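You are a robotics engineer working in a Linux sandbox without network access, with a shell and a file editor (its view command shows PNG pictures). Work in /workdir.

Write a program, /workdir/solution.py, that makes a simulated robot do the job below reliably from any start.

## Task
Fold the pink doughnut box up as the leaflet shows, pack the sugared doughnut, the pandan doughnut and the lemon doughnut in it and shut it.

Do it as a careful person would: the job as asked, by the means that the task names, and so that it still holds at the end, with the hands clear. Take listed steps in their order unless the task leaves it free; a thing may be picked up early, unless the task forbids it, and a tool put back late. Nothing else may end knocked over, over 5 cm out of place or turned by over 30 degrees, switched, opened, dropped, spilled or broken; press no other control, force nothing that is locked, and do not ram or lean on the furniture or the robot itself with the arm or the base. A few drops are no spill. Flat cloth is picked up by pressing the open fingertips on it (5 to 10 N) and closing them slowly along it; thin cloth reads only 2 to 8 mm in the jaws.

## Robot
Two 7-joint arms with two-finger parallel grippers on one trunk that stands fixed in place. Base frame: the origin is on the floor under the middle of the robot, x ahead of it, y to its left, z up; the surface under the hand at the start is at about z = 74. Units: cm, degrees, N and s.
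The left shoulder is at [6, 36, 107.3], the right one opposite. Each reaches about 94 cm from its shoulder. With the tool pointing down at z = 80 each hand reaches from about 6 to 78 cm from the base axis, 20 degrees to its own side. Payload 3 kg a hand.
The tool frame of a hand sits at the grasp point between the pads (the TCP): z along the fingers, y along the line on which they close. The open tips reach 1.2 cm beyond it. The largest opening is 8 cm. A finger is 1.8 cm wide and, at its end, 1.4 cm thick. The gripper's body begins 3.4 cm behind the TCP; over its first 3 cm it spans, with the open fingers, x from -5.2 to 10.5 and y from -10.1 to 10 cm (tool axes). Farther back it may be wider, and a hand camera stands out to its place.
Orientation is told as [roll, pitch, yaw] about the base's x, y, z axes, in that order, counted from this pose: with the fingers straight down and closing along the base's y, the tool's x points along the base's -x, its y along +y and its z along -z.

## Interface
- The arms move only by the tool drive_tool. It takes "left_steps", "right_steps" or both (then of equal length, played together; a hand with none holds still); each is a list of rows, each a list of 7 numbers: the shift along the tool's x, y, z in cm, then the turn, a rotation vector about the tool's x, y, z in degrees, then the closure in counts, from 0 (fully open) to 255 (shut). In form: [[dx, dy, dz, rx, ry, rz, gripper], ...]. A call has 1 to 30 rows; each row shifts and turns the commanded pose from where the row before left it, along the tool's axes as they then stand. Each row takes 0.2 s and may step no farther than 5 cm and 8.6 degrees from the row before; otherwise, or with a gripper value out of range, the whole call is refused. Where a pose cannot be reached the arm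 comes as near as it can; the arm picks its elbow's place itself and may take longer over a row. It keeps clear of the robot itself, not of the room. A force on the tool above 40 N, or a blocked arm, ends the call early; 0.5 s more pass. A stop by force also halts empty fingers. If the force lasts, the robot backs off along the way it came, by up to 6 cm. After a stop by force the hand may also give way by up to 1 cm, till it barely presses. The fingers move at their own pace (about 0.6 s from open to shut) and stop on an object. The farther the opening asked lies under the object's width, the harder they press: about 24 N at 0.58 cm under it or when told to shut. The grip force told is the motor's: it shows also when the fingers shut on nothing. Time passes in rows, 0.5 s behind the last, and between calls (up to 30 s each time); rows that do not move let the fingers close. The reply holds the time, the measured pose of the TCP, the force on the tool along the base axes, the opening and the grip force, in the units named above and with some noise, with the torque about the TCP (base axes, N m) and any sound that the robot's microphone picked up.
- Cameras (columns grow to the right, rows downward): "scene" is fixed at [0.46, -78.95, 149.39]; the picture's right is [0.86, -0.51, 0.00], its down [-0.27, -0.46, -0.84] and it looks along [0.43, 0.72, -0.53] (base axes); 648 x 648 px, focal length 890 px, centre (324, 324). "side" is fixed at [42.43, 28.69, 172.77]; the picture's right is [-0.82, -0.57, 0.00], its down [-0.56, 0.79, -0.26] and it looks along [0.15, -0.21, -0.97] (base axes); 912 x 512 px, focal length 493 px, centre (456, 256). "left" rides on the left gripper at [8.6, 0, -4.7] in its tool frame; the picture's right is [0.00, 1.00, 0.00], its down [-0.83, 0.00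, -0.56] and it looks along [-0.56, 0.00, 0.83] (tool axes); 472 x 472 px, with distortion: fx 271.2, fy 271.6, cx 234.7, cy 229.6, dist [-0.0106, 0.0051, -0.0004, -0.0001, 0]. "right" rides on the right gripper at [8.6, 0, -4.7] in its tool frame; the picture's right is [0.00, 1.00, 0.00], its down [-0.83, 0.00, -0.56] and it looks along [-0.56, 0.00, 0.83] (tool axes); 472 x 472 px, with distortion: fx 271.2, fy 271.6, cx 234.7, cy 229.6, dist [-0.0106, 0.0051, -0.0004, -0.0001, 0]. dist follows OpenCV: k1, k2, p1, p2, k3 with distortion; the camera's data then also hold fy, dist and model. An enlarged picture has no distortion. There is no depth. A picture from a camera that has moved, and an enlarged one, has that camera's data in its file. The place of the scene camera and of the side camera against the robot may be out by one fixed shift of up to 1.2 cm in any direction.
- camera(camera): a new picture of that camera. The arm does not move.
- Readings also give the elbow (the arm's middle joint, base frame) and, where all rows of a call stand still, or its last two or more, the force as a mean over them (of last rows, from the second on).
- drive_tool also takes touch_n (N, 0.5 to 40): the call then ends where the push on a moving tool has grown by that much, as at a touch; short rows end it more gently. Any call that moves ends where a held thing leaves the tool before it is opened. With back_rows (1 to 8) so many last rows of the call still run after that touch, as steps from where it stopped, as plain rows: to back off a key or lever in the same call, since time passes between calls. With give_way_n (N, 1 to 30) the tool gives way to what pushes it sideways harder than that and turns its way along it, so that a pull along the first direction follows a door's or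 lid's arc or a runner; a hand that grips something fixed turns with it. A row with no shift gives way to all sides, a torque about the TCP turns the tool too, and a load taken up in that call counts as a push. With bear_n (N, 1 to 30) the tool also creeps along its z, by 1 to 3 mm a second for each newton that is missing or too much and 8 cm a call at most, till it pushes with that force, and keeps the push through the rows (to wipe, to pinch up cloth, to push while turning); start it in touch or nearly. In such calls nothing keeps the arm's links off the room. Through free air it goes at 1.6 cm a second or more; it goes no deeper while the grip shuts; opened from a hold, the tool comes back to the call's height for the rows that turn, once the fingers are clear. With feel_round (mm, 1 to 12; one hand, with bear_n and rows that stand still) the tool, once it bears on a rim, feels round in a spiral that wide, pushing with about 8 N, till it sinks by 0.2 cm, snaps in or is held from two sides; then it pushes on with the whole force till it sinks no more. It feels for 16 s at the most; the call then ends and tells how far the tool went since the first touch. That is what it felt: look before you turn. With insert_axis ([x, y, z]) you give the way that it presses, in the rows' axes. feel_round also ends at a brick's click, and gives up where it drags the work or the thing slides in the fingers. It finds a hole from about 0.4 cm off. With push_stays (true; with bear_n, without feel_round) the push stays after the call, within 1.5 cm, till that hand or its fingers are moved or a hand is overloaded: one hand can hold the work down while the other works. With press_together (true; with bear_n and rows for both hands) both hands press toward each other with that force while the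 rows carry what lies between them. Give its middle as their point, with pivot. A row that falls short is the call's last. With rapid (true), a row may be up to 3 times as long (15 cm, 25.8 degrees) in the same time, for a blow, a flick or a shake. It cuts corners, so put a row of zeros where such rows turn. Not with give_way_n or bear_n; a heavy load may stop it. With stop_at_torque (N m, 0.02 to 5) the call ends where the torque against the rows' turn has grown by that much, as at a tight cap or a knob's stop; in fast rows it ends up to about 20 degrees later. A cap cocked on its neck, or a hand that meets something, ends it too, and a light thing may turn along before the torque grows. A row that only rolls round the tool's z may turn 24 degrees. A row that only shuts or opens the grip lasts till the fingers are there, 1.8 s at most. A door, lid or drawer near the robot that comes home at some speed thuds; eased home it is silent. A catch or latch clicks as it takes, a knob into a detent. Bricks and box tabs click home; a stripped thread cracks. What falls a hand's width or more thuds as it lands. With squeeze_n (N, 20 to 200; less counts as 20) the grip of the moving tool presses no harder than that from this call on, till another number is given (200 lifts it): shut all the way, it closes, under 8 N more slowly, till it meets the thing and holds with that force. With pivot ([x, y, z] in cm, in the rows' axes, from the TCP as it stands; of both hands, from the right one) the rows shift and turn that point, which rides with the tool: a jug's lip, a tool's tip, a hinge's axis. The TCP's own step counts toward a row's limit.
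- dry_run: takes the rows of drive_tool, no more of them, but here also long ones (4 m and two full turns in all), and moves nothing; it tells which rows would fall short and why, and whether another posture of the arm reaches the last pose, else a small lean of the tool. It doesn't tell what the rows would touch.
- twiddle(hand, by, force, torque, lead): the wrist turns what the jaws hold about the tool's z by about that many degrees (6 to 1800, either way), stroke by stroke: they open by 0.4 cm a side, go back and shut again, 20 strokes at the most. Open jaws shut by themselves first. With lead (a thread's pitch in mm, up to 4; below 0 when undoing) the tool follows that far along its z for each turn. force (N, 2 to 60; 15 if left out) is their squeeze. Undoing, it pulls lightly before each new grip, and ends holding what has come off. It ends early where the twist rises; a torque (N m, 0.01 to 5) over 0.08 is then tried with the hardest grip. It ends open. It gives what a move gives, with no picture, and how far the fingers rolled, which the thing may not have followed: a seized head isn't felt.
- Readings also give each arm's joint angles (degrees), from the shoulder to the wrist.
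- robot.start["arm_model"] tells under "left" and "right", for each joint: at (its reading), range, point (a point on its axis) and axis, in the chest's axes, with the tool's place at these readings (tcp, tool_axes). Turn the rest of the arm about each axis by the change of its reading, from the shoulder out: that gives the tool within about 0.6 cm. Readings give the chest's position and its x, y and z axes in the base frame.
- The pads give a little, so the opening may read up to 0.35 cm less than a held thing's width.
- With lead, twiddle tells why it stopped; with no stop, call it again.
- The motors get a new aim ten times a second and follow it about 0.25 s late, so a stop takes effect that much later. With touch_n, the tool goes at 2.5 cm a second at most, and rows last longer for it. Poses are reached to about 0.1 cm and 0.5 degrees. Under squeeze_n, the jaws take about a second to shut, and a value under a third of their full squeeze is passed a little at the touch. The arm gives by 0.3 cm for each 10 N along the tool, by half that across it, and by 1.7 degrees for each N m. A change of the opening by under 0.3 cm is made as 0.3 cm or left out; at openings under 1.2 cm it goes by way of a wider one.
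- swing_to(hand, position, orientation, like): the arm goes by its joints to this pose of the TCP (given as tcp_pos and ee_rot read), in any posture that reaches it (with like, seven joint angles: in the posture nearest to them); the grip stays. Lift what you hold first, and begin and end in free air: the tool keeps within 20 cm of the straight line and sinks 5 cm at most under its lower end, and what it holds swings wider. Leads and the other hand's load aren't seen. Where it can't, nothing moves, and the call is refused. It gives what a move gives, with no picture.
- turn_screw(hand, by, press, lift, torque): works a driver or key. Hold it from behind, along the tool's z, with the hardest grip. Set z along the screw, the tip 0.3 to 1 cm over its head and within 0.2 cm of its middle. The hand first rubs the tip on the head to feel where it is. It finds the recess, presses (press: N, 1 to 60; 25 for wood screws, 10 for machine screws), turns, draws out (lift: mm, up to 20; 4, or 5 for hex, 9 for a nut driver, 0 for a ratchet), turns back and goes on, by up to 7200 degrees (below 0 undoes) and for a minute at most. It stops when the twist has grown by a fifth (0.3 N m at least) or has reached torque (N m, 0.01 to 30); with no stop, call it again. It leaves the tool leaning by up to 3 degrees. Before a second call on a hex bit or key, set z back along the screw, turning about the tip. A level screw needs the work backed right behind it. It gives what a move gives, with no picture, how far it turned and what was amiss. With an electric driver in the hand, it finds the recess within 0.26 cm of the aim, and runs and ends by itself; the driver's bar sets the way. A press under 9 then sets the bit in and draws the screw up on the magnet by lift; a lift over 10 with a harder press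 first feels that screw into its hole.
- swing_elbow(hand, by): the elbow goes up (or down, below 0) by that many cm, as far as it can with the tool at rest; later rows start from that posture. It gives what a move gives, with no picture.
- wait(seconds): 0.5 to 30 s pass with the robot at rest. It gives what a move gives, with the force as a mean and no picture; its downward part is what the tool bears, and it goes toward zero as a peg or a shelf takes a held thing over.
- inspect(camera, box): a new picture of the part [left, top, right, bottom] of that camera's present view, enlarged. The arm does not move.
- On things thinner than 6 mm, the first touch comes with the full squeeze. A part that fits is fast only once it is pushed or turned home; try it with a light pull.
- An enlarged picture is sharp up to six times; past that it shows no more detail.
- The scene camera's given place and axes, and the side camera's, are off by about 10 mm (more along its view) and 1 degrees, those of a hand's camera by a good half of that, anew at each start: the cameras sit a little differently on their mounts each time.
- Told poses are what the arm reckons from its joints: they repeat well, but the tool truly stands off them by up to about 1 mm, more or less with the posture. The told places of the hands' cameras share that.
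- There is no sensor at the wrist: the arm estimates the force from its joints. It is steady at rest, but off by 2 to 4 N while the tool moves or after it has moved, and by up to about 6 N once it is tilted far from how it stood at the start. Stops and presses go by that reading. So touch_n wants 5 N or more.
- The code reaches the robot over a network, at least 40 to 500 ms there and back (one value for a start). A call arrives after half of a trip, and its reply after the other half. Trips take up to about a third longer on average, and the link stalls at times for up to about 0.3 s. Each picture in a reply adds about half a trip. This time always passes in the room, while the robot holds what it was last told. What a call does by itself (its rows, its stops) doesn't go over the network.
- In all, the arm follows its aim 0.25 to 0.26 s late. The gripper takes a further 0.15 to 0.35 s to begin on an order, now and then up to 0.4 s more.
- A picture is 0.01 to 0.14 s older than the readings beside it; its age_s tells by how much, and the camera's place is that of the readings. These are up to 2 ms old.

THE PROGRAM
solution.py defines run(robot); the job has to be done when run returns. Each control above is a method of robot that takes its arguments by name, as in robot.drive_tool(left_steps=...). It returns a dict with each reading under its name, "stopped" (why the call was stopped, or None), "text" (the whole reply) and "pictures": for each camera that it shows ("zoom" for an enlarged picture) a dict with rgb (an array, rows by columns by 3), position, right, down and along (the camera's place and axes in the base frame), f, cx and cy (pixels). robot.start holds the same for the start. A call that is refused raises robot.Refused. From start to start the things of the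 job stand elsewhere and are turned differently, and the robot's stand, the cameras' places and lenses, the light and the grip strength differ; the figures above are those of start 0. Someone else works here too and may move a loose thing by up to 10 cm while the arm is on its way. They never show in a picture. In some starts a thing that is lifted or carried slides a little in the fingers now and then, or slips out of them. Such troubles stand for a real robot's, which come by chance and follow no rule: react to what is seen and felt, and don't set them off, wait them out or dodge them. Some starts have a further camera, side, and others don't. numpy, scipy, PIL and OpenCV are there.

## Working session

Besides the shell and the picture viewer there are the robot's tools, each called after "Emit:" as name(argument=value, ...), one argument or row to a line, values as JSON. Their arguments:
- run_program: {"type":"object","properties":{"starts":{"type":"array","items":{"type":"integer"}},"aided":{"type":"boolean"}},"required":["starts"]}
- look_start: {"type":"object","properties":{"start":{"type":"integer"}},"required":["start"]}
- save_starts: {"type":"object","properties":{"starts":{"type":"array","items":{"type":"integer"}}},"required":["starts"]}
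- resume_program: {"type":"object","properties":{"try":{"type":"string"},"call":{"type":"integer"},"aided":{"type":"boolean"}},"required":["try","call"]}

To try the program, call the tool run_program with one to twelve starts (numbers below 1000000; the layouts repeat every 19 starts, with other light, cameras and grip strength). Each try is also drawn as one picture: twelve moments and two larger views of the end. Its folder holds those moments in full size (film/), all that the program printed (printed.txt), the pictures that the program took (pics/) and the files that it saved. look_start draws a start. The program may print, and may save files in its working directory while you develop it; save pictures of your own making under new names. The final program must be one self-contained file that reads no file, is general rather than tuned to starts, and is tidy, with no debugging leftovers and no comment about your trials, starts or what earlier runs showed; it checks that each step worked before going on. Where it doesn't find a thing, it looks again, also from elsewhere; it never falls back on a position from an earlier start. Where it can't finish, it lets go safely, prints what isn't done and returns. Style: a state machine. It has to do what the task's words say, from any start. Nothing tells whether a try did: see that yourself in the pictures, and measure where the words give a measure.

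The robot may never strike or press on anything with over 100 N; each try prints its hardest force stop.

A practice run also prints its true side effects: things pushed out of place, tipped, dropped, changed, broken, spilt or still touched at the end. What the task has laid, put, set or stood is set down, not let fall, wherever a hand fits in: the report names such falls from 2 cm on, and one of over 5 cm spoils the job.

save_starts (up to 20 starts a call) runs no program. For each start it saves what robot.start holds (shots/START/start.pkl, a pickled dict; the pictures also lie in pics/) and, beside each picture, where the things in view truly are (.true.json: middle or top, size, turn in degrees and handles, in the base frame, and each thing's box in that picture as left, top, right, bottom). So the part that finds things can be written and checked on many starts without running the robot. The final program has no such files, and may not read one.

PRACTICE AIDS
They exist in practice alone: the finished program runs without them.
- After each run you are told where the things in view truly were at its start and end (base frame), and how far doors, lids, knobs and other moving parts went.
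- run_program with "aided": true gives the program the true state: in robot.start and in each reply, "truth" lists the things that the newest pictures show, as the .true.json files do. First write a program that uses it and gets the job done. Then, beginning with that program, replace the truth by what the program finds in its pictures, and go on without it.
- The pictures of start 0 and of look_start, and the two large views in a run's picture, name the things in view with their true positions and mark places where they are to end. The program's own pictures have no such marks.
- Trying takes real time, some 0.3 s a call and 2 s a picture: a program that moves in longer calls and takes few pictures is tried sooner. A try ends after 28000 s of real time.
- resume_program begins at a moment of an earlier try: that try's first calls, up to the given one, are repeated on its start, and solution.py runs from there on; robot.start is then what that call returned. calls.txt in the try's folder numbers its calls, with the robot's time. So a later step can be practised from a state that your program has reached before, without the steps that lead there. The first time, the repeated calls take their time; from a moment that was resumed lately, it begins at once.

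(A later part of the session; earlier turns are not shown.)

Emit:
run_program(
  starts=[133,190,199,205,192,131,132,144],
  aided=true,
)

```text
start 133: the program ran to its end; ended at 58 s after 41 calls; force stops 1, the hardest at 40 N; side effects: none; picture: runs/081_start133/film.png
truly, at the start (base frame, cm): pink doughnut box middle [52.3, 26.1, 74.1], turned -143.0 degrees; sugared doughnut middle [53.8, -22.0, 76.3], turned -67.0 degrees; pink doughnut box inside top [52.6, 25.8, 74.3], turned -143.0 degrees; pandan doughnut middle [61.8, -18.5, 76.3], turned -67.0 degrees; lemon doughnut middle [69.9, -15.0, 76.3], turned -67.0 degrees; serving board middle [61.8, -18.5, 74.6], turned -67.0 degrees; pink doughnut box back wall middle [57.6, 18.9, 74.1], turned to -0.0 degrees (shut 90.0, open 0.0); pink doughnut box right lid wing middle [53.1, 4.7, 74.1], turned to 0.0 degrees (shut 90.0, open 0.0); pink doughnut box right back ear middle [47.1, 11.3, 74.1], turned to 0.0 degrees (shut 90.0, open 0.0); pink doughnut box right outer wall middle [41.0, 17.7, 74.1], turned to -0.0 degrees (shut 90.0, open 0.0); pink doughnut box front wall middle [47.0, 33.2, 74.1], turned to 0.0 degrees (shut 90.0, open 0.0); pink doughnut box lid middle [62.8, 11.9, 74.1], turned to -0.0 degrees (shut 90.0, open 0.0); pink doughnut box right wall top middle [38.1, 15.6, 74.1], turned to 0.0 degrees (shut 90.0, open 0.0); pink doughnut box right front ear middle [36.7, 25.4, 74.1], turned to -0.0 degrees (shut 90.0, open 0.0); pink doughnut box left back ear middle [68.0, 26.8, 74.1], turned to 0.0 degrees (shut 90.0, open 0.0); pink doughnut box left outer wall middle [63.7, 34.5, 74.1], turned to -0.0 degrees (shut 90.0, open 0.0)
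truly, at the end (base frame, cm): pink doughnut box middle [52.8, 25.8, 74.2], turned -144.0 degrees; sugared doughnut middle [53.8, -22.0, 76.3], turned -67.0 degrees; pink doughnut box inside top [53.1, 25.5, 74.3], turned -144.0 degrees; pandan doughnut middle [61.8, -18.5, 76.3], turned -67.0 degrees; lemon doughnut middle [69.9, -15.0, 76.3], turned -67.0 degrees; pink doughnut box right back ear middle [47.4, 11.1, 74.2], turned to 0.0 degrees (shut 90.0, open 0.0); pink doughnut box right lid wing middle [53.3, 4.4, 74.2], turned to 0.1 degrees (shut 90.0, open 0.0); pink doughnut box right wall top middle [38.5, 15.5, 74.2], turned to -0.0 degrees (shut 90.0, open 0.0); pink doughnut box left front ear middle [58.3, 40.5, 74.2], turned to -0.0 degrees (shut 90.0, open 0.0); pink doughnut box right outer wall middle [41.4, 17.6, 74.2], turned to 0.0 degrees (shut 90.0, open 0.0); pink doughnut box right inner wall middle [35.6, 13.5, 74.2], turned to -0.0 degrees (shut 90.0, open 0.0); pink doughnut box front wall middle [47.7, 33.1, 74.2], turned to 1.2 degrees (shut 90.0, open 0.0); pink doughnut box back wall middle [58.0, 18.6, 74.1], turned to -0.0 degrees (shut 90.0, open 0.0); pink doughnut box lid middle [63.1, 11.5, 74.2], turned to 0.0 degrees (shut 90.0, open 0.0); pink doughnut box tuck flap middle [68.0, 4.7, 74.2], turned to -0.0 degrees (shut 90.0, open 0.0); pink doughnut box left outer wall middle [64.3, 34.0, 74.2], turned to 0.0 degrees (shut 90.0, open 0.0)
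truly, parts that move: pink doughnut box back wall turns from 90 (shut) to 0 (open) degrees: -0 at the start, -0 to -0 on the way, -0 at the end; pink doughnut box right lid wing turns from 90 (shut) to 0 (open) degrees: 0 at the start, 0 to 0.1 on the way, 0.1 at the end; pink doughnut box right back ear turns from 90 (shut) to 0 (open) degrees: 0 at the start, 0 to 0 on the way, 0 at the end; pink doughnut box right outer wall turns from 90 (shut) to 0 (open) degrees: -0 at the start, -0 to 0.1 on the way, 0 at the end; pink doughnut box front wall turns from 90 (shut) to 0 (open) degrees: 0 at the start, 0 to 4.8 on the way, 1.2 at the end; pink doughnut box lid turns from 90 (shut) to 0 (open) degrees: -0 at the start, -0 to -0 on the way, 0 at the end; pink doughnut box right wall top turns from 90 (shut) to 0 (open) degrees: 0 at the start, 0 to 0 on the way, -0 at the end; pink doughnut box right front ear turns from 90 (shut) to 0 (open) degrees: -0 at the start, -0 to -0 on the way, 0 at the end
FAILED the panel "front" stands at 1 degrees
The box is folded, packed and shut.

start 190: the program ran to its end; ended at 59 s after 41 calls; force stops 0; side effects: none; picture: runs/081_start190/film.png
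truly, at the start (base frame, cm): pink doughnut box middle [52.3, 26.1, 74.1], turned -143.0 degrees; sugared doughnut middle [53.8, -22.0, 76.3], turned -67.0 degrees; pink doughnut box inside top [52.6, 25.8, 74.3], turned -143.0 degrees; pandan doughnut middle [61.8, -18.5, 76.3], turned -67.0 degrees; lemon doughnut middle [69.9, -15.0, 76.3], turned -67.0 degrees; serving board middle [61.8, -18.5, 74.6], turned -67.0 degrees; pink doughnut box back wall middle [57.6, 18.9, 74.1], turned to -0.0 degrees (shut 90.0, open 0.0); pink doughnut box right lid wing middle [53.1, 4.7, 74.1], turned to 0.0 degrees (shut 90.0, open 0.0); pink doughnut box lid middle [62.8, 11.9, 74.1], turned to -0.0 degrees (shut 90.0, open 0.0); pink doughnut box left back ear middle [68.0, 26.8, 74.1], turned to 0.0 degrees (shut 90.0, open 0.0); pink doughnut box right back ear middle [47.1, 11.3, 74.1], turned to 0.0 degrees (shut 90.0, open 0.0); pink doughnut box front wall middle [47.0, 33.2, 74.1], turned to 0.0 degrees (shut 90.0, open 0.0); pink doughnut box left outer wall middle [63.7, 34.5, 74.1], turned to -0.0 degrees (shut 90.0, open 0.0); pink doughnut box right outer wall middle [41.0, 17.7, 74.1], turned to -0.0 degrees (shut 90.0, open 0.0); pink doughnut box left lid wing middle [72.6, 19.1, 74.1], turned to 0.0 degrees (shut 90.0, open 0.0); pink doughnut box left wall top middle [66.5, 36.6, 74.1], turned to 0.0 degrees (shut 90.0, open 0.0)
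truly, at the end (base frame, cm): pink doughnut box middle [52.7, 26.2, 74.2], turned -144.0 degrees; sugared doughnut middle [53.8, -22.0, 76.3], turned -67.0 degrees; pink doughnut box inside top [52.9, 25.9, 74.3], turned -144.0 degrees; pandan doughnut middle [61.8, -18.5, 76.3], turned -67.0 degrees; lemon doughnut middle [69.9, -15.0, 76.3], turned -67.0 degrees; pink doughnut box right back ear middle [47.3, 11.5, 74.2], turned to 0.0 degrees (shut 90.0, open 0.0); pink doughnut box right lid wing middle [53.3, 4.8, 74.2], turned to 0.0 degrees (shut 90.0, open 0.0); pink doughnut box left front ear middle [58.2, 40.7, 75.5], turned to 0.0 degrees (shut 90.0, open 0.0); pink doughnut box front wall middle [47.6, 33.1, 75.6], turned to 26.1 degrees (shut 90.0, open 0.0); pink doughnut box right wall top middle [38.4, 15.8, 74.2], turned to -0.0 degrees (shut 90.0, open 0.0); pink doughnut box right outer wall middle [41.3, 17.9, 74.2], turned to 0.2 degrees (shut 90.0, open 0.0); pink doughnut box right inner wall middle [35.5, 13.7, 74.2], turned to -0.0 degrees (shut 90.0, open 0.0); pink doughnut box back wall middle [57.9, 19.0, 74.1], turned to 0.0 degrees (shut 90.0, open 0.0); pink doughnut box lid middle [63.0, 12.0, 74.2], turned to 0.0 degrees (shut 90.0, open 0.0); pink doughnut box right front ear middle [37.2, 25.4, 75.5], turned to 0.0 degrees (shut 90.0, open 0.0); pink doughnut box tuck flap middle [68.0, 5.2, 74.2], turned to -0.0 degrees (shut 90.0, open 0.0)
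truly, parts that move: pink doughnut box back wall turns from 90 (shut) to 0 (open) degrees: -0 at the start, -0 to -0 on the way, 0 at the end; pink doughnut box right lid wing turns from 90 (shut) to 0 (open) degrees: 0 at the start, 0 to 0 on the way, 0 at the end; pink doughnut box lid turns from 90 (shut) to 0 (open) degrees: -0 at the start, -0 to -0 on the way, 0 at the end; pink doughnut box left back ear turns from 90 (shut) to 0 (open) degrees: 0 at the start, 0 to 0.1 on the way, 0.1 at the end; pink doughnut box right back ear turns from 90 (shut) to 0 (open) degrees: 0 at the start, 0 to 0 on the way, 0 at the end; pink doughnut box front wall turns from 90 (shut) to 0 (open) degrees: 0 at the start, 0 to 57.6 on the way, 26.1 at the end; pink doughnut box left outer wall turns from 90 (shut) to 0 (open) degrees: -0 at the start, -0 to -0 on the way, 0 at the end; pink doughnut box right outer wall turns from 90 (shut) to 0 (open) degrees: -0 at the start, -0 to 0.4 on the way, 0.2 at the end
The box is folded, packed and shut.

start 199: the program ran to its end; ended at 65 s after 44 calls; force stops 3, the hardest at 40 N; side effects: none; picture: runs/081_start199/film.png
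truly, at the start (base frame, cm): pink doughnut box middle [59.2, 24.7, 74.1], turned -126.0 degrees; sugared doughnut middle [70.5, -20.0, 76.3], turned 60.0 degrees; pink doughnut box inside top [59.5, 24.5, 74.3], turned -126.0 degrees; pandan doughnut middle [62.9, -15.5, 76.3], turned 60.0 degrees; lemon doughnut middle [55.3, -11.1, 76.3], turned 60.0 degrees; serving board middle [62.9, -15.5, 74.6], turned 60.0 degrees; pink doughnut box left outer wall middle [67.5, 36.1, 74.1], turned to -0.0 degrees (shut 90.0, open 0.0); pink doughnut box left front ear middle [59.7, 40.4, 74.1], turned to -0.0 degrees (shut 90.0, open 0.0); pink doughnut box left wall top middle [69.6, 39.0, 74.1], turned to 0.0 degrees (shut 90.0, open 0.0); pink doughnut box front wall middle [52.0, 29.9, 74.1], turned to 0.0 degrees (shut 90.0, open 0.0); pink doughnut box left back ear middle [73.9, 30.1, 74.1], turned to 0.0 degrees (shut 90.0, open 0.0); pink doughnut box left inner wall middle [71.6, 41.9, 74.1], turned to 0.0 degrees (shut 90.0, open 0.0); pink doughnut box back wall middle [66.4, 19.5, 74.1], turned to -0.0 degrees (shut 90.0, open 0.0); pink doughnut box left lid wing middle [80.6, 24.2, 74.1], turned to 0.0 degrees (shut 90.0, open 0.0); pink doughnut box right front ear middle [44.5, 19.3, 74.1], turned to -0.0 degrees (shut 90.0, open 0.0); pink doughnut box right outer wall middle [50.9, 13.3, 74.1], turned to -0.0 degrees (shut 90.0, open 0.0)
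truly, at the end (base frame, cm): pink doughnut box middle [59.5, 24.7, 74.2], turned -126.0 degrees; sugared doughnut middle [70.5, -20.0, 76.3], turned 60.0 degrees; pink doughnut box inside top [59.9, 24.5, 74.3], turned -126.0 degrees; pandan doughnut middle [62.9, -15.5, 76.3], turned 60.0 degrees; lemon doughnut middle [55.3, -11.1, 76.3], turned 60.0 degrees; pink doughnut box right inner wall middle [46.9, 7.7, 74.2], turned to -0.0 degrees (shut 90.0, open 0.0); pink doughnut box right wall top middle [49.0, 10.5, 74.2], turned to -0.0 degrees (shut 90.0, open 0.0); pink doughnut box right back ear middle [58.9, 9.1, 74.2], turned to 0.1 degrees (shut 90.0, open 0.0); pink doughnut box left front ear middle [60.2, 40.4, 74.2], turned to 0.0 degrees (shut 90.0, open 0.0); pink doughnut box right outer wall middle [51.2, 13.4, 74.2], turned to 0.1 degrees (shut 90.0, open 0.0); pink doughnut box right lid wing middle [66.6, 4.5, 74.2], turned to 0.0 degrees (shut 90.0, open 0.0); pink doughnut box front wall middle [52.4, 30.0, 74.2], turned to 0.4 degrees (shut 90.0, open 0.0); pink doughnut box right front ear middle [44.8, 19.5, 74.2], turned to 0.0 degrees (shut 90.0, open 0.0); pink doughnut box left outer wall middle [67.9, 36.1, 74.2], turned to 0.0 degrees (shut 90.0, open 0.0); pink doughnut box left wall top middle [70.0, 39.0, 74.2], turned to -0.0 degrees (shut 90.0, open 0.0); pink doughnut box left inner wall middle [72.1, 41.8, 74.2], turned to -0.0 degrees (shut 90.0, open 0.0)
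truly, parts that move: pink doughnut box left outer wall turns from 90 (shut) to 0 (open) degrees: -0 at the start, -0 to -0 on the way, 0 at the end; pink doughnut box left front ear turns from 90 (shut) to 0 (open) degrees: -0 at the start, -0 to -0 on the way, 0 at the end; pink doughnut box left wall top turns from 90 (shut) to 0 (open) degrees: 0 at the start, 0 to 0 on the way, -0 at the end; pink doughnut box front wall turns from 90 (shut) to 0 (open) degrees: 0 at the start, 0 to 5.6 on the way, 0.4 at the end; pink doughnut box left back ear turns from 90 (shut) to 0 (open) degrees: 0 at the start, 0 to 0.1 on the way, 0.1 at the end; pink doughnut box left inner wall turns from 90 (shut) to 0 (open) degrees: 0 at the start, 0 to 0 on the way, -0 at the end; pink doughnut box back wall turns from 90 (shut) to 0 (open) degrees: -0 at the start, -0 to -0 on the way, 0 at the end; pink doughnut box left lid wing turns from 90 (shut) to 0 (open) degrees: 0 at the start, 0 to 0.1 on the way, 0.1 at the end
FAILED the panel "front" stands at -1 degrees
The box is folded, packed and shut.

start 205: the program ran to its end; ended at 64 s after 41 calls; force stops 1, the hardest at 40 N; side effects: none; picture: runs/081_start205/film.png
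truly, at the start (base frame, cm): pink doughnut box middle [48.1, 13.5, 74.1], turned -71.0 degrees; sugared doughnut middle [54.5, -24.4, 76.3], turned -102.0 degrees; pink doughnut box inside top [48.5, 13.7, 74.3], turned -71.0 degrees; pandan doughnut middle [63.1, -26.2, 76.3], turned -102.0 degrees; lemon doughnut middle [71.7, -28.0, 76.3], turned -102.0 degrees; serving board middle [63.1, -26.2, 74.6], turned -102.0 degrees; pink doughnut box lid middle [64.8, 19.3, 74.1], turned to -0.0 degrees (shut 90.0, open 0.0); pink doughnut box back wall middle [56.5, 16.5, 74.1], turned to -0.0 degrees (shut 90.0, open 0.0); pink doughnut box right inner wall middle [55.1, -6.5, 74.1], turned to 0.0 degrees (shut 90.0, open 0.0); pink doughnut box right lid wing middle [68.8, 7.9, 74.1], turned to 0.0 degrees (shut 90.0, open 0.0); pink doughnut box right back ear middle [60.7, 4.1, 74.1], turned to 0.0 degrees (shut 90.0, open 0.0); pink doughnut box tuck flap middle [72.7, 22.1, 74.1], turned to -0.0 degrees (shut 90.0, open 0.0); pink doughnut box right wall top middle [53.9, -3.2, 74.1], turned to 0.0 degrees (shut 90.0, open 0.0); pink doughnut box right front ear middle [44.1, -1.6, 74.1], turned to -0.0 degrees (shut 90.0, open 0.0); pink doughnut box left lid wing middle [60.8, 30.8, 74.1], turned to 0.0 degrees (shut 90.0, open 0.0); pink doughnut box left back ear middle [52.1, 28.7, 74.1], turned to 0.0 degrees (shut 90.0, open 0.0)
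truly, at the end (base frame, cm): pink doughnut box middle [48.2, 13.5, 74.2], turned -71.0 degrees; sugared doughnut middle [54.5, -24.4, 76.3], turned -102.0 degrees; pink doughnut box inside top [48.6, 13.6, 74.3], turned -71.0 degrees; pandan doughnut middle [63.1, -26.2, 76.3], turned -102.0 degrees; lemon doughnut middle [71.7, -28.0, 76.3], turned -102.0 degrees; pink doughnut box right front ear middle [44.6, -1.6, 75.5], turned to 0.0 degrees (shut 90.0, open 0.0); pink doughnut box left inner wall middle [41.1, 33.5, 74.2], turned to -0.0 degrees (shut 90.0, open 0.0); pink doughnut box left wall top middle [42.3, 30.2, 74.2], turned to -0.0 degrees (shut 90.0, open 0.0); pink doughnut box left outer wall middle [43.5, 26.8, 74.2], turned to 0.0 degrees (shut 90.0, open 0.0); pink doughnut box left front ear middle [35.9, 22.9, 75.5], turned to 0.0 degrees (shut 90.0, open 0.0); pink doughnut box left back ear middle [52.1, 28.7, 74.2], turned to 0.1 degrees (shut 90.0, open 0.0); pink doughnut box right wall top middle [54.1, -3.2, 74.2], turned to -0.0 degrees (shut 90.0, open 0.0); pink doughnut box right inner wall middle [55.3, -6.5, 74.2], turned to -0.0 degrees (shut 90.0, open 0.0); pink doughnut box right outer wall middle [52.9, 0.2, 74.2], turned to 0.0 degrees (shut 90.0, open 0.0); pink doughnut box front wall middle [40.2, 10.7, 75.6], turned to 26.0 degrees (shut 90.0, open 0.0); pink doughnut box left lid wing middle [60.8, 30.8, 74.2], turned to 0.1 degrees (shut 90.0, open 0.0)
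truly, parts that move: pink doughnut box lid turns from 90 (shut) to 0 (open) degrees: -0 at the start, -0 to -0 on the way, 0 at the end; pink doughnut box back wall turns from 90 (shut) to 0 (open) degrees: -0 at the start, -0 to -0 on the way, -0 at the end; pink doughnut box right inner wall turns from 90 (shut) to 0 (open) degrees: 0 at the start, 0 to 0 on the way, -0 at the end; pink doughnut box right lid wing turns from 90 (shut) to 0 (open) degrees: 0 at the start, 0 to 0.1 on the way, 0.1 at the end; pink doughnut box right back ear turns from 90 (shut) to 0 (open) degrees: 0 at the start, 0 to 0.1 on the way, 0.1 at the end; pink doughnut box tuck flap turns from 90 (shut) to 0 (open) degrees: -0 at the start, -0 to -0 on the way, -0 at the end; pink doughnut box right wall top turns from 90 (shut) to 0 (open) degrees: 0 at the start, 0 to 0 on the way, -0 at the end; pink doughnut box right front ear turns from 90 (shut) to 0 (open) degrees: -0 at the start, -0 to -0 on the way, 0 at the end
The box is folded, packed and shut.

start 192: the program ran to its end; ended at 70 s after 48 calls; force stops 3, the hardest at 40 N; side effects: none; picture: runs/081_start192/film.png
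truly, at the start (base frame, cm): pink doughnut box middle [40.0, 4.5, 74.1], turned -85.0 degrees; sugared doughnut middle [48.2, -31.3, 76.3], turned -24.0 degrees; pink doughnut box inside top [40.4, 4.6, 74.3], turned -85.0 degrees; pandan doughnut middle [51.9, -23.3, 76.3], turned -24.0 degrees; lemon doughnut middle [55.5, -15.2, 76.3], turned -24.0 degrees; serving board middle [51.9, -23.3, 74.6], turned -24.0 degrees; pink doughnut box lid middle [57.6, 6.2, 74.1], turned to -0.0 degrees (shut 90.0, open 0.0); pink doughnut box back wall middle [48.9, 5.4, 74.1], turned to -0.0 degrees (shut 90.0, open 0.0); pink doughnut box left lid wing middle [56.4, 18.3, 74.1], turned to 0.0 degrees (shut 90.0, open 0.0); pink doughnut box left back ear middle [47.5, 18.3, 74.1], turned to 0.0 degrees (shut 90.0, open 0.0); pink doughnut box tuck flap middle [65.9, 7.0, 74.1], turned to -0.0 degrees (shut 90.0, open 0.0); pink doughnut box right inner wall middle [42.0, -16.6, 74.1], turned to 0.0 degrees (shut 90.0, open 0.0); pink doughnut box left outer wall middle [38.6, 18.6, 74.1], turned to -0.0 degrees (shut 90.0, open 0.0); pink doughnut box right lid wing middle [58.7, -5.8, 74.1], turned to 0.0 degrees (shut 90.0, open 0.0); pink doughnut box left wall top middle [38.3, 22.1, 74.1], turned to 0.0 degrees (shut 90.0, open 0.0); pink doughnut box right back ear middle [49.9, -7.6, 74.1], turned to 0.0 degrees (shut 90.0, open 0.0)
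truly, at the end (base frame, cm): pink doughnut box middle [40.7, 4.6, 74.2], turned -84.0 degrees; sugared doughnut middle [48.3, -31.3, 76.3], turned -25.0 degrees; pink doughnut box inside top [41.1, 4.7, 74.3], turned -84.0 degrees; pandan doughnut middle [52.0, -23.3, 76.3], turned -25.0 degrees; lemon doughnut middle [55.7, -15.4, 76.3], turned -25.0 degrees; pink doughnut box left inner wall middle [38.4, 25.7, 74.2], turned to -0.0 degrees (shut 90.0, open 0.0); pink doughnut box left wall top middle [38.8, 22.2, 74.2], turned to -0.0 degrees (shut 90.0, open 0.0); pink doughnut box left outer wall middle [39.2, 18.7, 74.2], turned to 0.1 degrees (shut 90.0, open 0.0); pink doughnut box right inner wall middle [42.9, -16.5, 74.2], turned to -0.0 degrees (shut 90.0, open 0.0); pink doughnut box right wall top middle [42.5, -13.0, 74.2], turned to -0.0 degrees (shut 90.0, open 0.0); pink doughnut box right front ear middle [33.3, -9.2, 74.2], turned to 0.0 degrees (shut 90.0, open 0.0); pink doughnut box right outer wall middle [42.1, -9.4, 74.2], turned to 0.1 degrees (shut 90.0, open 0.0); pink doughnut box left front ear middle [30.6, 16.6, 74.2], turned to 0.0 degrees (shut 90.0, open 0.0); pink doughnut box left back ear middle [48.0, 18.5, 74.2], turned to 0.2 degrees (shut 90.0, open 0.0); serving board middle [52.0, -23.3, 74.6], turned -25.0 degrees; pink doughnut box right back ear middle [50.7, -7.4, 74.2], turned to 0.4 degrees (shut 90.0, open 0.0)
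truly, parts that move: pink doughnut box lid turns from 90 (shut) to 0 (open) degrees: -0 at the start, -0 to -0 on the way, 0 at the end; pink doughnut box back wall turns from 90 (shut) to 0 (open) degrees: -0 at the start, -0.1 to -0 on the way, -0 at the end; pink doughnut box left lid wing turns from 90 (shut) to 0 (open) degrees: 0 at the start, 0 to 0.1 on the way, 0.1 at the end; pink doughnut box left back ear turns from 90 (shut) to 0 (open) degrees: 0 at the start, 0 to 0.2 on the way, 0.2 at the end; pink doughnut box tuck flap turns from 90 (shut) to 0 (open) degrees: -0 at the start, -0 to -0 on the way, -0 at the end; pink doughnut box right inner wall turns from 90 (shut) to 0 (open) degrees: 0 at the start, 0 to 0 on the way, -0 at the end; pink doughnut box left outer wall turns from 90 (shut) to 0 (open) degrees: -0 at the start, -0 to 0.2 on the way, 0.1 at the end; pink doughnut box right lid wing turns from 90 (shut) to 0 (open) degrees: 0 at the start, 0 to 0.1 on the way, 0.1 at the end
FAILED the panel "front" stands at 2 degrees
The box is folded, packed and shut.

start 131: the program ran to its end; ended at 75 s after 41 calls; force stops 0; side effects: none; picture: runs/081_start131/film.png
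truly, at the start (base frame, cm): pink doughnut box middle [44.7, 18.7, 74.1], turned -126.0 degrees; sugared doughnut middle [38.6, -14.2, 76.3], turned -109.0 degrees; pink doughnut box inside top [45.1, 18.5, 74.3], turned -126.0 degrees; pandan doughnut middle [46.9, -17.1, 76.3], turned -109.0 degrees; lemon doughnut middle [55.2, -20.0, 76.3], turned -109.0 degrees; serving board middle [46.9, -17.1, 74.6], turned -109.0 degrees; pink doughnut box right lid wing middle [51.8, -1.5, 74.1], turned to 0.0 degrees (shut 90.0, open 0.0); pink doughnut box left back ear middle [59.5, 23.9, 74.1], turned to 0.0 degrees (shut 90.0, open 0.0); pink doughnut box left outer wall middle [53.1, 30.0, 74.1], turned to -0.0 degrees (shut 90.0, open 0.0); pink doughnut box left lid wing middle [66.1, 17.9, 74.1], turned to 0.0 degrees (shut 90.0, open 0.0); pink doughnut box right back ear middle [44.1, 3.0, 74.1], turned to 0.0 degrees (shut 90.0, open 0.0); pink doughnut box left wall top middle [55.2, 32.9, 74.1], turned to 0.0 degrees (shut 90.0, open 0.0); pink doughnut box back wall middle [51.9, 13.4, 74.1], turned to -0.0 degrees (shut 90.0, open 0.0); pink doughnut box left inner wall middle [57.3, 35.8, 74.1], turned to 0.0 degrees (shut 90.0, open 0.0); pink doughnut box lid middle [58.9, 8.2, 74.1], turned to -0.0 degrees (shut 90.0, open 0.0); pink doughnut box left front ear middle [45.4, 34.4, 74.1], turned to -0.0 degrees (shut 90.0, open 0.0)
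truly, at the end (base frame, cm): pink doughnut box middle [45.0, 18.5, 74.2], turned -126.0 degrees; sugared doughnut middle [38.6, -14.2, 76.3], turned -109.0 degrees; pink doughnut box inside top [45.3, 18.3, 74.3], turned -126.0 degrees; pandan doughnut middle [46.9, -17.1, 76.3], turned -109.0 degrees; lemon doughnut middle [55.2, -20.0, 76.3], turned -109.0 degrees; pink doughnut box left front ear middle [45.8, 34.0, 75.6], turned to -0.0 degrees (shut 90.0, open 0.0); pink doughnut box right inner wall middle [32.4, 1.4, 74.2], turned to -0.0 degrees (shut 90.0, open 0.0); pink doughnut box right wall top middle [34.5, 4.3, 74.2], turned to -0.0 degrees (shut 90.0, open 0.0); pink doughnut box right back ear middle [44.3, 2.9, 74.2], turned to 0.1 degrees (shut 90.0, open 0.0); pink doughnut box right outer wall middle [36.6, 7.1, 74.2], turned to 0.0 degrees (shut 90.0, open 0.0); pink doughnut box front wall middle [38.1, 23.6, 75.6], turned to 26.9 degrees (shut 90.0, open 0.0); pink doughnut box right lid wing middle [52.1, -1.7, 74.2], turned to 0.1 degrees (shut 90.0, open 0.0); pink doughnut box right front ear middle [30.5, 13.0, 75.6], turned to -0.0 degrees (shut 90.0, open 0.0); serving board middle [46.9, -17.1, 74.6], turned -109.0 degrees; pink doughnut box left outer wall middle [53.3, 29.9, 74.2], turned to 0.1 degrees (shut 90.0, open 0.0); pink doughnut box left wall top middle [55.4, 32.8, 74.2], turned to -0.0 degrees (shut 90.0, open 0.0)
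truly, parts that move: pink doughnut box right lid wing turns from 90 (shut) to 0 (open) degrees: 0 at the start, 0 to 0.1 on the way, 0.1 at the end; pink doughnut box left back ear turns from 90 (shut) to 0 (open) degrees: 0 at the start, 0 to 0 on the way, 0 at the end; pink doughnut box left outer wall turns from 90 (shut) to 0 (open) degrees: -0 at the start, -0 to 0.1 on the way, 0.1 at the end; pink doughnut box left lid wing turns from 90 (shut) to 0 (open) degrees: 0 at the start, 0 to 0.1 on the way, 0.1 at the end; pink doughnut box right back ear turns from 90 (shut) to 0 (open) degrees: 0 at the start, 0 to 0.1 on the way, 0.1 at the end; pink doughnut box left wall top turns from 90 (shut) to 0 (open) degrees: 0 at the start, 0 to 0 on the way, -0 at the end; pink doughnut box back wall turns from 90 (shut) to 0 (open) degrees: -0 at the start, -0 to -0 on the way, -0 at the end; pink doughnut box left inner wall turns from 90 (shut) to 0 (open) degrees: 0 at the start, 0 to 0 on the way, 0 at the end
The box is folded, packed and shut.

start 132: the program ran to its end; ended at 53 s after 41 calls; force stops 1, the hardest at 40 N; side effects: none; picture: runs/081_start132/film.png
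truly, at the start (base frame, cm): pink doughnut box middle [50.6, 24.2, 74.1], turned -56.0 degrees; sugared doughnut middle [51.1, -20.0, 76.3], turned -26.0 degrees; pink doughnut box inside top [50.9, 24.4, 74.3], turned -56.0 degrees; pandan doughnut middle [54.9, -12.1, 76.3], turned -26.0 degrees; lemon doughnut middle [58.7, -4.1, 76.3], turned -26.0 degrees; serving board middle [54.9, -12.1, 74.6], turned -26.0 degrees; pink doughnut box back wall middle [58.0, 29.2, 74.1], turned to -0.0 degrees (shut 90.0, open 0.0); pink doughnut box left back ear middle [50.7, 39.9, 74.1], turned to 0.0 degrees (shut 90.0, open 0.0); pink doughnut box lid middle [65.3, 34.0, 74.1], turned to -0.0 degrees (shut 90.0, open 0.0); pink doughnut box left outer wall middle [42.8, 35.9, 74.1], turned to -0.0 degrees (shut 90.0, open 0.0); pink doughnut box right front ear middle [50.6, 8.5, 74.1], turned to -0.0 degrees (shut 90.0, open 0.0); pink doughnut box left lid wing middle [58.5, 44.1, 74.1], turned to 0.0 degrees (shut 90.0, open 0.0); pink doughnut box left wall top middle [40.8, 38.9, 74.1], turned to 0.0 degrees (shut 90.0, open 0.0); pink doughnut box right inner wall middle [62.4, 6.6, 74.1], turned to 0.0 degrees (shut 90.0, open 0.0); pink doughnut box front wall middle [43.2, 19.3, 74.1], turned to 0.0 degrees (shut 90.0, open 0.0); pink doughnut box right back ear middle [65.1, 18.3, 74.1], turned to 0.0 degrees (shut 90.0, open 0.0)
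truly, at the end (base frame, cm): pink doughnut box middle [50.9, 24.4, 74.1], turned -56.0 degrees; sugared doughnut middle [51.1, -20.0, 76.3], turned -26.0 degrees; pink doughnut box inside top [51.3, 24.7, 74.3], turned -56.0 degrees; pandan doughnut middle [54.9, -12.1, 76.3], turned -26.0 degrees; lemon doughnut middle [58.7, -4.1, 76.3], turned -26.0 degrees; pink doughnut box left inner wall middle [39.0, 42.0, 74.2], turned to -0.0 degrees (shut 90.0, open 0.0); pink doughnut box left wall top middle [41.0, 39.1, 74.2], turned to 0.0 degrees (shut 90.0, open 0.0); pink doughnut box left back ear middle [50.9, 40.1, 74.2], turned to 0.1 degrees (shut 90.0, open 0.0); pink doughnut box left outer wall middle [43.0, 36.1, 74.2], turned to 0.0 degrees (shut 90.0, open 0.0); pink doughnut box right front ear middle [51.0, 8.7, 74.2], turned to 0.0 degrees (shut 90.0, open 0.0); pink doughnut box left lid wing middle [58.8, 44.4, 74.2], turned to 0.1 degrees (shut 90.0, open 0.0); pink doughnut box left front ear middle [36.4, 30.3, 74.2], turned to 0.0 degrees (shut 90.0, open 0.0); pink doughnut box front wall middle [43.6, 19.4, 74.2], turned to 0.8 degrees (shut 90.0, open 0.0); serving board middle [54.9, -12.1, 74.6], turned -26.0 degrees; pink doughnut box right outer wall middle [58.9, 12.8, 74.2], turned to 0.0 degrees (shut 90.0, open 0.0); pink doughnut box right wall top middle [60.9, 9.8, 74.2], turned to -0.0 degrees (shut 90.0, open 0.0)
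truly, parts that move: pink doughnut box back wall turns from 90 (shut) to 0 (open) degrees: -0 at the start, -0 to -0 on the way, 0 at the end; pink doughnut box left back ear turns from 90 (shut) to 0 (open) degrees: 0 at the start, 0 to 0.1 on the way, 0.1 at the end; pink doughnut box lid turns from 90 (shut) to 0 (open) degrees: -0 at the start, -0 to 0.1 on the way, 0.1 at the end; pink doughnut box left outer wall turns from 90 (shut) to 0 (open) degrees: -0 at the start, -0 to -0 on the way, 0 at the end; pink doughnut box right front ear turns from 90 (shut) to 0 (open) degrees: -0 at the start, -0 to -0 on the way, 0 at the end; pink doughnut box left lid wing turns from 90 (shut) to 0 (open) degrees: 0 at the start, 0 to 0.1 on the way, 0.1 at the end; pink doughnut box left wall top turns from 90 (shut) to 0 (open) degrees: 0 at the start, 0 to 0 on the way, 0 at the end; pink doughnut box right inner wall turns from 90 (shut) to 0 (open) degrees: 0 at the start, 0 to 0 on the way, 0 at the end
FAILED the panel "front" stands at 3 degrees
The box is folded, packed and shut.

start 144: the program ran to its end; ended at 55 s after 39 calls; force stops 0; side effects: none; picture: runs/081_start144/film.png
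truly, at the start (base frame, cm): pink doughnut box middle [55.9, 30.4, 74.1], turned -14.0 degrees; sugared doughnut middle [64.5, 3.4, 76.3], turned 148.0 degrees; pink doughnut box inside top [56.0, 30.8, 74.3], turned -14.0 degrees; pandan doughnut middle [59.8, -4.0, 76.3], turned 148.0 degrees; lemon doughnut middle [55.1, -11.5, 76.3], turned 148.0 degrees; pink doughnut box left outer wall middle [42.2, 33.8, 74.1], turned to -0.0 degrees (shut 90.0, open 0.0); pink doughnut box left wall top middle [38.7, 34.7, 74.1], turned to -0.0 degrees (shut 90.0, open 0.0); pink doughnut box left back ear middle [45.4, 42.0, 74.1], turned to 0.0 degrees (shut 90.0, open 0.0); pink doughnut box left inner wall middle [35.3, 35.5, 74.1], turned to -0.0 degrees (shut 90.0, open 0.0); pink doughnut box left front ear middle [41.2, 25.0, 74.1], turned to -0.0 degrees (shut 90.0, open 0.0); serving board middle [59.8, -4.0, 74.6], turned 148.0 degrees; pink doughnut box back wall middle [58.0, 39.1, 74.1], turned to -0.0 degrees (shut 90.0, open 0.0); pink doughnut box front wall middle [53.8, 21.8, 74.1], turned to 0.0 degrees (shut 90.0, open 0.0); pink doughnut box left lid wing middle [48.4, 50.5, 74.1], turned to 0.0 degrees (shut 90.0, open 0.0); pink doughnut box lid middle [60.1, 47.5, 74.1], turned to -0.0 degrees (shut 90.0, open 0.0); yellow t-shirt middle [82.0, -32.1, 77.6], its own corners (two of the hem, then the upper outer ends) [[90.0, -32.2, 74.2], [82.7, -33.2, 74.2], [77.3, -22.9, 74.1], [87.5, -40.5, 74.1]], the middle of its top edge [73.7, -30.8, 74.5], 19% lying open
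truly, at the end (base frame, cm): pink doughnut box middle [56.1, 30.6, 74.1], turned -14.0 degrees; sugared doughnut middle [64.5, 3.4, 76.3], turned 148.0 degrees; pink doughnut box inside top [56.2, 31.0, 74.3], turned -14.0 degrees; pandan doughnut middle [59.8, -4.0, 76.3], turned 148.0 degrees; lemon doughnut middle [55.1, -11.5, 76.3], turned 148.0 degrees; pink doughnut box left lid wing middle [48.5, 50.6, 74.2], turned to 0.0 degrees (shut 90.0, open 0.0); pink doughnut box front wall middle [54.0, 22.3, 75.6], turned to 26.4 degrees (shut 90.0, open 0.0); pink doughnut box left back ear middle [45.5, 42.2, 74.2], turned to 0.0 degrees (shut 90.0, open 0.0); pink doughnut box lid middle [60.2, 47.7, 74.2], turned to 0.0 degrees (shut 90.0, open 0.0); pink doughnut box tuck flap middle [62.2, 55.9, 74.2], turned to -0.0 degrees (shut 90.0, open 0.0); pink doughnut box back wall middle [58.2, 39.2, 74.1], turned to -0.0 degrees (shut 90.0, open 0.0); serving board middle [59.8, -4.0, 74.6], turned 148.0 degrees; pink doughnut box left front ear middle [41.4, 25.4, 75.5], turned to 0.0 degrees (shut 90.0, open 0.0); pink doughnut box right front ear middle [66.7, 19.3, 75.5], turned to 0.0 degrees (shut 90.0, open 0.0); pink doughnut box left outer wall middle [42.4, 33.9, 74.2], turned to 0.3 degrees (shut 90.0, open 0.0); pink doughnut box left wall top middle [38.9, 34.7, 74.2], turned to -0.0 degrees (shut 90.0, open 0.0)
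truly, parts that move: pink doughnut box left outer wall turns from 90 (shut) to 0 (open) degrees: -0 at the start, -0 to 0.4 on the way, 0.3 at the end; pink doughnut box left wall top turns from 90 (shut) to 0 (open) degrees: -0 at the start, -0 to -0 on the way, -0 at the end; pink doughnut box left back ear turns from 90 (shut) to 0 (open) degrees: 0 at the start, 0 to 0 on the way, 0 at the end; pink doughnut box left inner wall turns from 90 (shut) to 0 (open) degrees: -0 at the start, -0 to -0 on the way, -0 at the end; pink doughnut box left front ear turns from 90 (shut) to 0 (open) degrees: -0 at the start, -0 to -0 on the way, 0 at the end; pink doughnut box back wall turns from 90 (shut) to 0 (open) degrees: -0 at the start, -0 to -0 on the way, -0 at the end; pink doughnut box front wall turns from 90 (shut) to 0 (open) degrees: 0 at the start, 0 to 58.4 on the way, 26.4 at the end; pink doughnut box left lid wing turns from 90 (shut) to 0 (open) degrees: 0 at the start, 0 to 0 on the way, 0 at the end
The box is folded, packed and shut.
```

```bash
cd /workdir && for s in 133 199 132 192; do echo == $s; sed -n '9,60p' runs/081_start$s/log.txt | sed -E 's/J\([^)]*\)//g; s/\(the readings.*//; s/START\/raise_front\///' | grep -vE "post|look" | cut -c1-140; done
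```

```text
== 133
17 at_front t22 R(-0.2,5.3,2.5)F(1,-2,1)w8.0 box(-0.0,-0.0,0.1)y1 
18 at_front t24 R(-0.3,5.3,1.8)F(4,-2,13)w8.0 box(-0.2,-0.0,0.1)y1 
19 at_front t24 R(-0.3,5.3,1.8)F(4,-2,18)w8.0 box(-0.2,-0.0,0.1)y1 
20 at_front t25 R(-0.3,5.3,1.8)F(6,-2,21)w8.0 box(-0.2,-0.0,0.1)y1 
21 at_front t26 R(-0.3,5.3,1.8)F(7,-2,22)w8.0 box(-0.2,-0.0,0.1)y1 
22 at_front t27 R(-0.6,5.3,1.8)F(5,0,21)w8.0 box(-0.5,-0.1,0.1)y1 
23 at_front t30 L(-12.0,-21.5,10.9)F(0,0,-0)w0.0 box(-0.5,-0.1,0.1)y1 
24 lift_front t31 L(-2.83,-14.50,3.69)F(1,1,0)w0.0 box(-0.5,-0.1,0.1)y1 
25 lift_front t33 L(-2.85,-14.51,1.56)F(1,0,0)w0.0 box(-0.5,-0.1,0.1)y1 
26 lift_front t35 L(-2.88,-14.51,1.27)F(3,-1,8)w0.0 box(-0.5,-0.1,0.1)y1 
27 lift_front t36 L(-2.85,-14.50,1.29)F(1,-0,0)w0.0 box(-0.5,-0.1,0.1)y1 
28 lift_front t37 L(-2.85,-13.94,1.25)F(2,0,2)w0.0 box(-0.5,-0.1,0.1)y1 
29 lift_front t38 L(-2.84,-13.59,1.32)F(1,-0,-0)w0.0 box(-0.5,-0.1,0.1)y1 
30 lift_front t39 L(-2.80,-13.48,1.27)F(1,-1,0)w0.0 box(-0.5,-0.1,0.1)y1 
31 lift_front t40 L(-2.80,-13.26,1.31)F(1,-1,-0)w0.0 box(-0.5,-0.1,0.1)y1 
32 lift_front t41 L(-2.84,-13.25,1.32)F(0,-3,-0)w0.0 box(-0.5,-0.1,0.1)y1 
33 lift_front t42 L(-2.83,-13.21,1.32)F(-0,-6,-0)w0.0 box(-0.5,-0.1,0.1)y1 
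34 lift_front t44 L(-3.33,-13.08,1.50)F(2,-6,-0)w0.0 box(-0.4,-0.0,0.1)y-0 front=5
35 lift_front t46 L(-3.30,-13.24,1.56)F(0,-0,-1)w0.0 box(-0.5,0.3,0.1)y-0 front=1
   ! 35 stopped in row 5 (right hand): the force on the tool passed its limit at 40 N 
36 lift_front t49 L(-2.88,-9.54,5.48)F(2,0,0)w0.0 R(-0.65,5.37,1.75)F(-2,-4,21)w8.0 box(-0.5,0.4,0.1)y-0 
37 lift_front t52 L(-2.89,-14.84,3.00)F(3,1,-0)w0.0 box(-0.5,0.4,0.1)y-0 
38 START/raise_front t54 L(-22.7,-21.5,22.2)F(0,1,-1)w0.0 box(-0.5,0.4,0.1)y-0 
PRINT FAILED the panel "front" stands at 1 degrees
PRINT The box is folded, packed and shut.
real seconds 145.1899287700653 cpu 4.058867554
== 199
17 at_front t22 R(-0.4,6.0,2.8)F(1,0,0)w8.0 box(-0.2,0.1,0.1)y-0 
18 at_front t23 R(-0.4,6.0,1.8)F(2,0,9)w8.0 box(-0.2,0.2,0.1)y-0 
19 at_front t24 R(-0.4,6.0,1.8)F(3,-0,14)w8.0 box(-0.2,0.2,0.1)y-0 
20 at_front t25 R(-0.5,6.0,1.8)F(6,-1,19)w8.0 box(-0.2,0.2,0.1)y-0 
21 at_front t26 R(-0.5,6.0,1.8)F(6,-1,20)w8.0 box(-0.3,0.1,0.1)y-0 
22 at_front t27 R(-0.6,6.0,1.8)F(7,2,20)w8.0 box(-0.4,0.2,0.1)y-0 
23 at_front t30 L(-13.6,-17.4,11.0)F(-1,0,-0)w0.0 box(-0.5,0.1,0.1)y-0 
24 lift_front t31 L(-2.76,-14.50,3.72)F(-1,-1,1)w0.0 box(-0.5,0.1,0.1)y-0 
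25 lift_front t33 L(-2.81,-14.52,1.68)F(-1,-1,1)w0.0 box(-0.5,0.1,0.1)y-0 
26 lift_front t35 L(-2.81,-14.50,1.23)F(-3,-3,3)w0.9 box(-0.5,0.1,0.2)y-0 
   ! 26 stopped in row 5 (left hand): the force on the tool passed its limit at 40 N 
27 lift_front t37 L(-2.81,-14.50,1.22)F(-1,-7,9)w0.0 R(-0.65,6.00,1.76)F(1,1,19)w8.0 box(-0.5,0.1,0.1)y-0 
28 lift_front t38 L(-2.82,-14.41,1.23)F(-2,-2,0)w0.0 box(-0.5,0.1,0.1)y-0 
29 lift_front t40 L(-2.78,-13.98,1.23)F(-2,-2,-0)w0.0 box(-0.5,0.1,0.1)y-0 
30 lift_front t41 L(-2.83,-13.69,1.24)F(-0,-1,-1)w0.0 box(-0.5,0.1,0.1)y-0 
   ! 30 stopped in row 3 (left hand): the force on the tool passed its limit at 40 N 
31 lift_front t43 L(-2.84,-13.58,1.33)F(0,-1,-1)w0.0 R(-0.63,6.01,1.76)F(2,1,20)w8.0 box(-0.5,0.1,0.1)y-0 
32 lift_front t44 L(-2.81,-13.39,1.32)F(-0,-1,-1)w0.0 box(-0.5,0.1,0.1)y-0 
33 lift_front t45 L(-2.87,-13.27,1.34)F(0,-2,-1)w0.0 box(-0.5,0.1,0.1)y-0 
34 lift_front t46 L(-2.86,-13.09,1.27)F(-0,-2,0)w0.0 box(-0.5,0.1,0.1)y-0 
35 lift_front t47 L(-2.84,-13.04,1.27)F(1,-5,-0)w0.0 box(-0.5,0.1,0.1)y-0 
36 lift_front t48 L(-2.83,-13.03,1.27)F(0,-8,1)w0.0 box(-0.5,0.1,0.1)y-0 
37 lift_front t50 L(-3.42,-12.81,1.65)F(-2,-7,-3)w0.0 box(-0.5,0.2,0.1)y-0 front=6
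38 lift_front t52 L(-3.26,-12.80,1.84)F(-2,1,0)w0.0 box(-0.5,0.4,0.1)y-0 front=0
   ! 38 stopped in row 5 (right hand): the force on the tool passed its limit at 40 N 
39 lift_front t56 L(-2.88,-9.49,5.47)F(-0,0,0)w0.0 R(-0.63,6.26,1.76)F(-2,5,19)w8.0 box(-0.5,0.4,0.1)y-0 
40 lift_front t58 L(-2.87,-14.93,2.95)F(-0,1,-0)w0.0 box(-0.5,0.4,0.1)y-0 
41 START/raise_front t60 L(-24.0,-14.4,22.1)F(-0,-1,-0)w0.0 box(-0.5,0.4,0.1)y-0 
PRINT FAILED the panel "front" stands at -1 degrees
PRINT The box is folded, packed and shut.
real seconds 162.03630208969116 cpu 4.262613223
== 132
17 at_front t19 L(0.3,6.1,2.6)F(-1,-1,1)w8.0 box(-0.1,0.2,0.1)y0 
18 at_front t20 L(0.3,6.1,1.7)F(-3,-5,14)w8.0 box(-0.1,0.2,0.1)y0 
19 at_front t21 L(0.3,6.1,1.7)F(-4,-7,22)w8.0 box(-0.1,0.2,0.1)y0 
20 at_front t22 L(0.3,6.1,1.7)F(-6,-5,22)w8.0 box(-0.1,0.2,0.1)y0 
21 at_front t24 R(13.8,-17.0,11.0)F(-0,-1,2)w0.0 box(-0.1,0.2,0.1)y0 
22 lift_front t26 R(3.05,-14.50,3.75)F(-1,-2,0)w0.0 box(-0.1,0.2,0.1)y0 
23 lift_front t28 R(3.09,-14.48,1.63)F(1,-0,2)w0.0 box(-0.1,0.2,0.1)y0 
24 lift_front t29 R(3.08,-14.52,1.24)F(2,-6,8)w0.0 box(-0.1,0.2,0.1)y0 
25 lift_front t30 R(3.06,-14.50,1.26)F(1,0,0)w0.0 box(-0.1,0.2,0.1)y0 
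26 lift_front t32 R(3.10,-14.02,1.26)F(-0,-2,2)w0.0 box(-0.1,0.2,0.1)y0 
27 lift_front t33 R(3.10,-13.61,1.27)F(1,-1,0)w0.0 box(-0.1,0.2,0.1)y0 
28 lift_front t34 R(3.14,-13.50,1.27)F(-0,-1,1)w0.0 box(-0.1,0.2,0.1)y0 
29 lift_front t34 R(3.11,-13.31,1.31)F(-1,-1,0)w0.0 box(-0.1,0.2,0.1)y0 
30 lift_front t35 R(3.09,-13.14,1.25)F(1,-2,0)w0.0 box(-0.1,0.2,0.1)y0 
31 lift_front t36 R(3.07,-13.04,1.31)F(0,-2,0)w0.0 box(-0.1,0.2,0.1)y0 
32 lift_front t36 R(3.07,-12.89,1.26)F(-0,-5,2)w0.0 box(-0.1,0.2,0.1)y0 
33 lift_front t37 R(3.09,-12.85,1.27)F(0,-8,2)w0.0 box(-0.1,0.2,0.1)y0 
34 lift_front t40 R(2.69,-12.75,1.50)F(4,-6,1)w0.0 box(-0.1,0.3,0.1)y0 front=4
35 lift_front t41 R(2.90,-12.70,1.57)F(-2,-1,3)w0.0 box(-0.2,0.7,0.1)y0 front=1
   ! 35 stopped in row 6 (left hand): the force on the tool passed its limit at 40 N 
36 lift_front t45 L(0.32,6.31,1.75)F(-1,4,20)w8.0 R(2.96,-9.45,5.45)F(1,-2,2)w0.0 box(-0.2,0.7,0.1)y0 
37 lift_front t47 R(3.00,-15.14,2.86)F(1,-0,2)w0.0 box(-0.2,0.7,0.1)y0 
38 START/raise_front t50 R(24.0,-13.7,22.0)F(-2,-2,1)w0.0 box(-0.2,0.7,0.1)y0 
PRINT FAILED the panel "front" stands at 3 degrees
PRINT The box is folded, packed and shut.
real seconds 151.1363546848297 cpu 4.369190309
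== 192
17 at_front t22 L(0.4,7.0,5.9)F(-1,-2,0)w8.0 box(0.1,0.1,0.1)y-1 
19 at_front t24 L(0.3,7.1,2.6)F(-1,-1,2)w8.0 box(0.0,0.1,0.1)y-0 
20 at_front t25 L(0.4,7.1,1.8)F(0,-4,14)w8.0 box(0.0,0.1,0.1)y-0 
21 at_front t26 L(0.4,7.1,1.7)F(-1,-6,22)w8.0 box(0.0,0.1,0.1)y-0 
22 at_front t27 L(0.4,7.1,1.7)F(-1,-6,22)w8.0 box(0.0,0.1,0.1)y-0 
23 at_front t28 L(0.4,7.1,1.7)F(-1,-7,25)w8.0 box(0.0,0.1,0.1)y-0 
24 at_front t29 L(0.4,7.1,1.7)F(-4,-6,25)w8.0 box(0.0,0.1,0.1)y-0 
25 at_front t32 R(14.0,-16.0,11.1)F(1,-1,-1)w0.0 box(0.0,0.1,0.1)y-0 
26 lift_front t34 R(3.11,-14.45,3.76)F(0,1,1)w0.0 box(0.0,0.1,0.1)y-0 
27 lift_front t36 R(3.14,-14.39,1.70)F(-0,0,1)w0.0 box(0.0,0.1,0.1)y-0 
28 lift_front t38 R(3.21,-14.40,1.19)F(-1,-1,7)w0.0 box(0.0,0.1,0.1)y-0 
29 lift_front t39 R(3.20,-14.43,1.32)F(-1,-1,-0)w0.0 box(0.0,0.1,0.1)y-0 
30 lift_front t40 R(3.16,-13.89,1.25)F(-0,-0,1)w0.0 box(0.0,0.1,0.1)y-0 
31 lift_front t41 R(3.24,-13.51,1.21)F(-1,-1,1)w0.0 box(0.0,0.1,0.1)y-0 
32 lift_front t42 R(3.18,-13.43,1.22)F(0,-1,0)w0.0 box(0.0,0.1,0.1)y-0 
33 lift_front t43 R(3.17,-13.27,1.23)F(-1,-1,0)w0.0 box(0.0,0.1,0.1)y-0 
34 lift_front t44 R(3.38,-13.30,1.43)F(4,-4,0)w1.0 box(0.0,0.1,0.1)y-0 
   ! 34 stopped in row 1 (right hand): the force on the tool passed its limit at 40 N 
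35 lift_front t45 L(0.46,7.04,1.79)F(1,-0,1)w8.0 R(3.22,-13.24,1.22)F(-0,-0,0)w0.0 box(0.0,0.2,0.2)y1 
   ! 35 stopped in row 1 (right hand): the force on the tool passed its limit at 40 N 
36 lift_front t47 L(0.46,7.02,1.75)F(1,-1,23)w8.0 R(3.14,-13.12,1.23)F(-1,-1,2)w0.0 box(0.0,0.2,0.1)y1 
37 lift_front t48 R(3.14,-13.00,1.20)F(-1,-2,0)w0.0 box(0.0,0.2,0.1)y1 
38 lift_front t49 R(3.14,-12.96,1.20)F(-0,-5,1)w0.0 box(0.0,0.2,0.1)y1 
39 lift_front t50 R(3.12,-12.94,1.20)F(0,-7,2)w0.0 box(0.0,0.2,0.1)y1 
40 lift_front t52 R(2.70,-12.77,1.49)F(2,-7,-1)w0.0 box(0.0,0.3,0.1)y1 front=5
41 lift_front t55 R(2.97,-12.61,2.21)F(0,-1,0)w0.0 box(-0.0,0.9,0.2)y1 front=1
   ! 41 stopped in row 8 (left hand): the force on the tool passed its limit at 40 N 
42 lift_front t58 L(0.43,7.29,1.76)F(-1,0,27)w8.0 R(3.11,-9.42,5.43)F(-1,-0,-1)w0.0 box(-0.0,0.9,0.1)y1 
43 lift_front t61 R(3.18,-15.05,2.84)F(-1,3,-1)w0.0 box(-0.0,0.9,0.1)y1 
44 START/raise_front t63 R(24.1,-12.0,22.0)F(-2,-2,1)w0.0 box(-0.0,0.9,0.1)y1 
PRINT FAILED the panel "front" stands at 2 degrees
PRINT The box is folded, packed and shut.
real seconds 172.10071420669556 cpu 4.301884012
```

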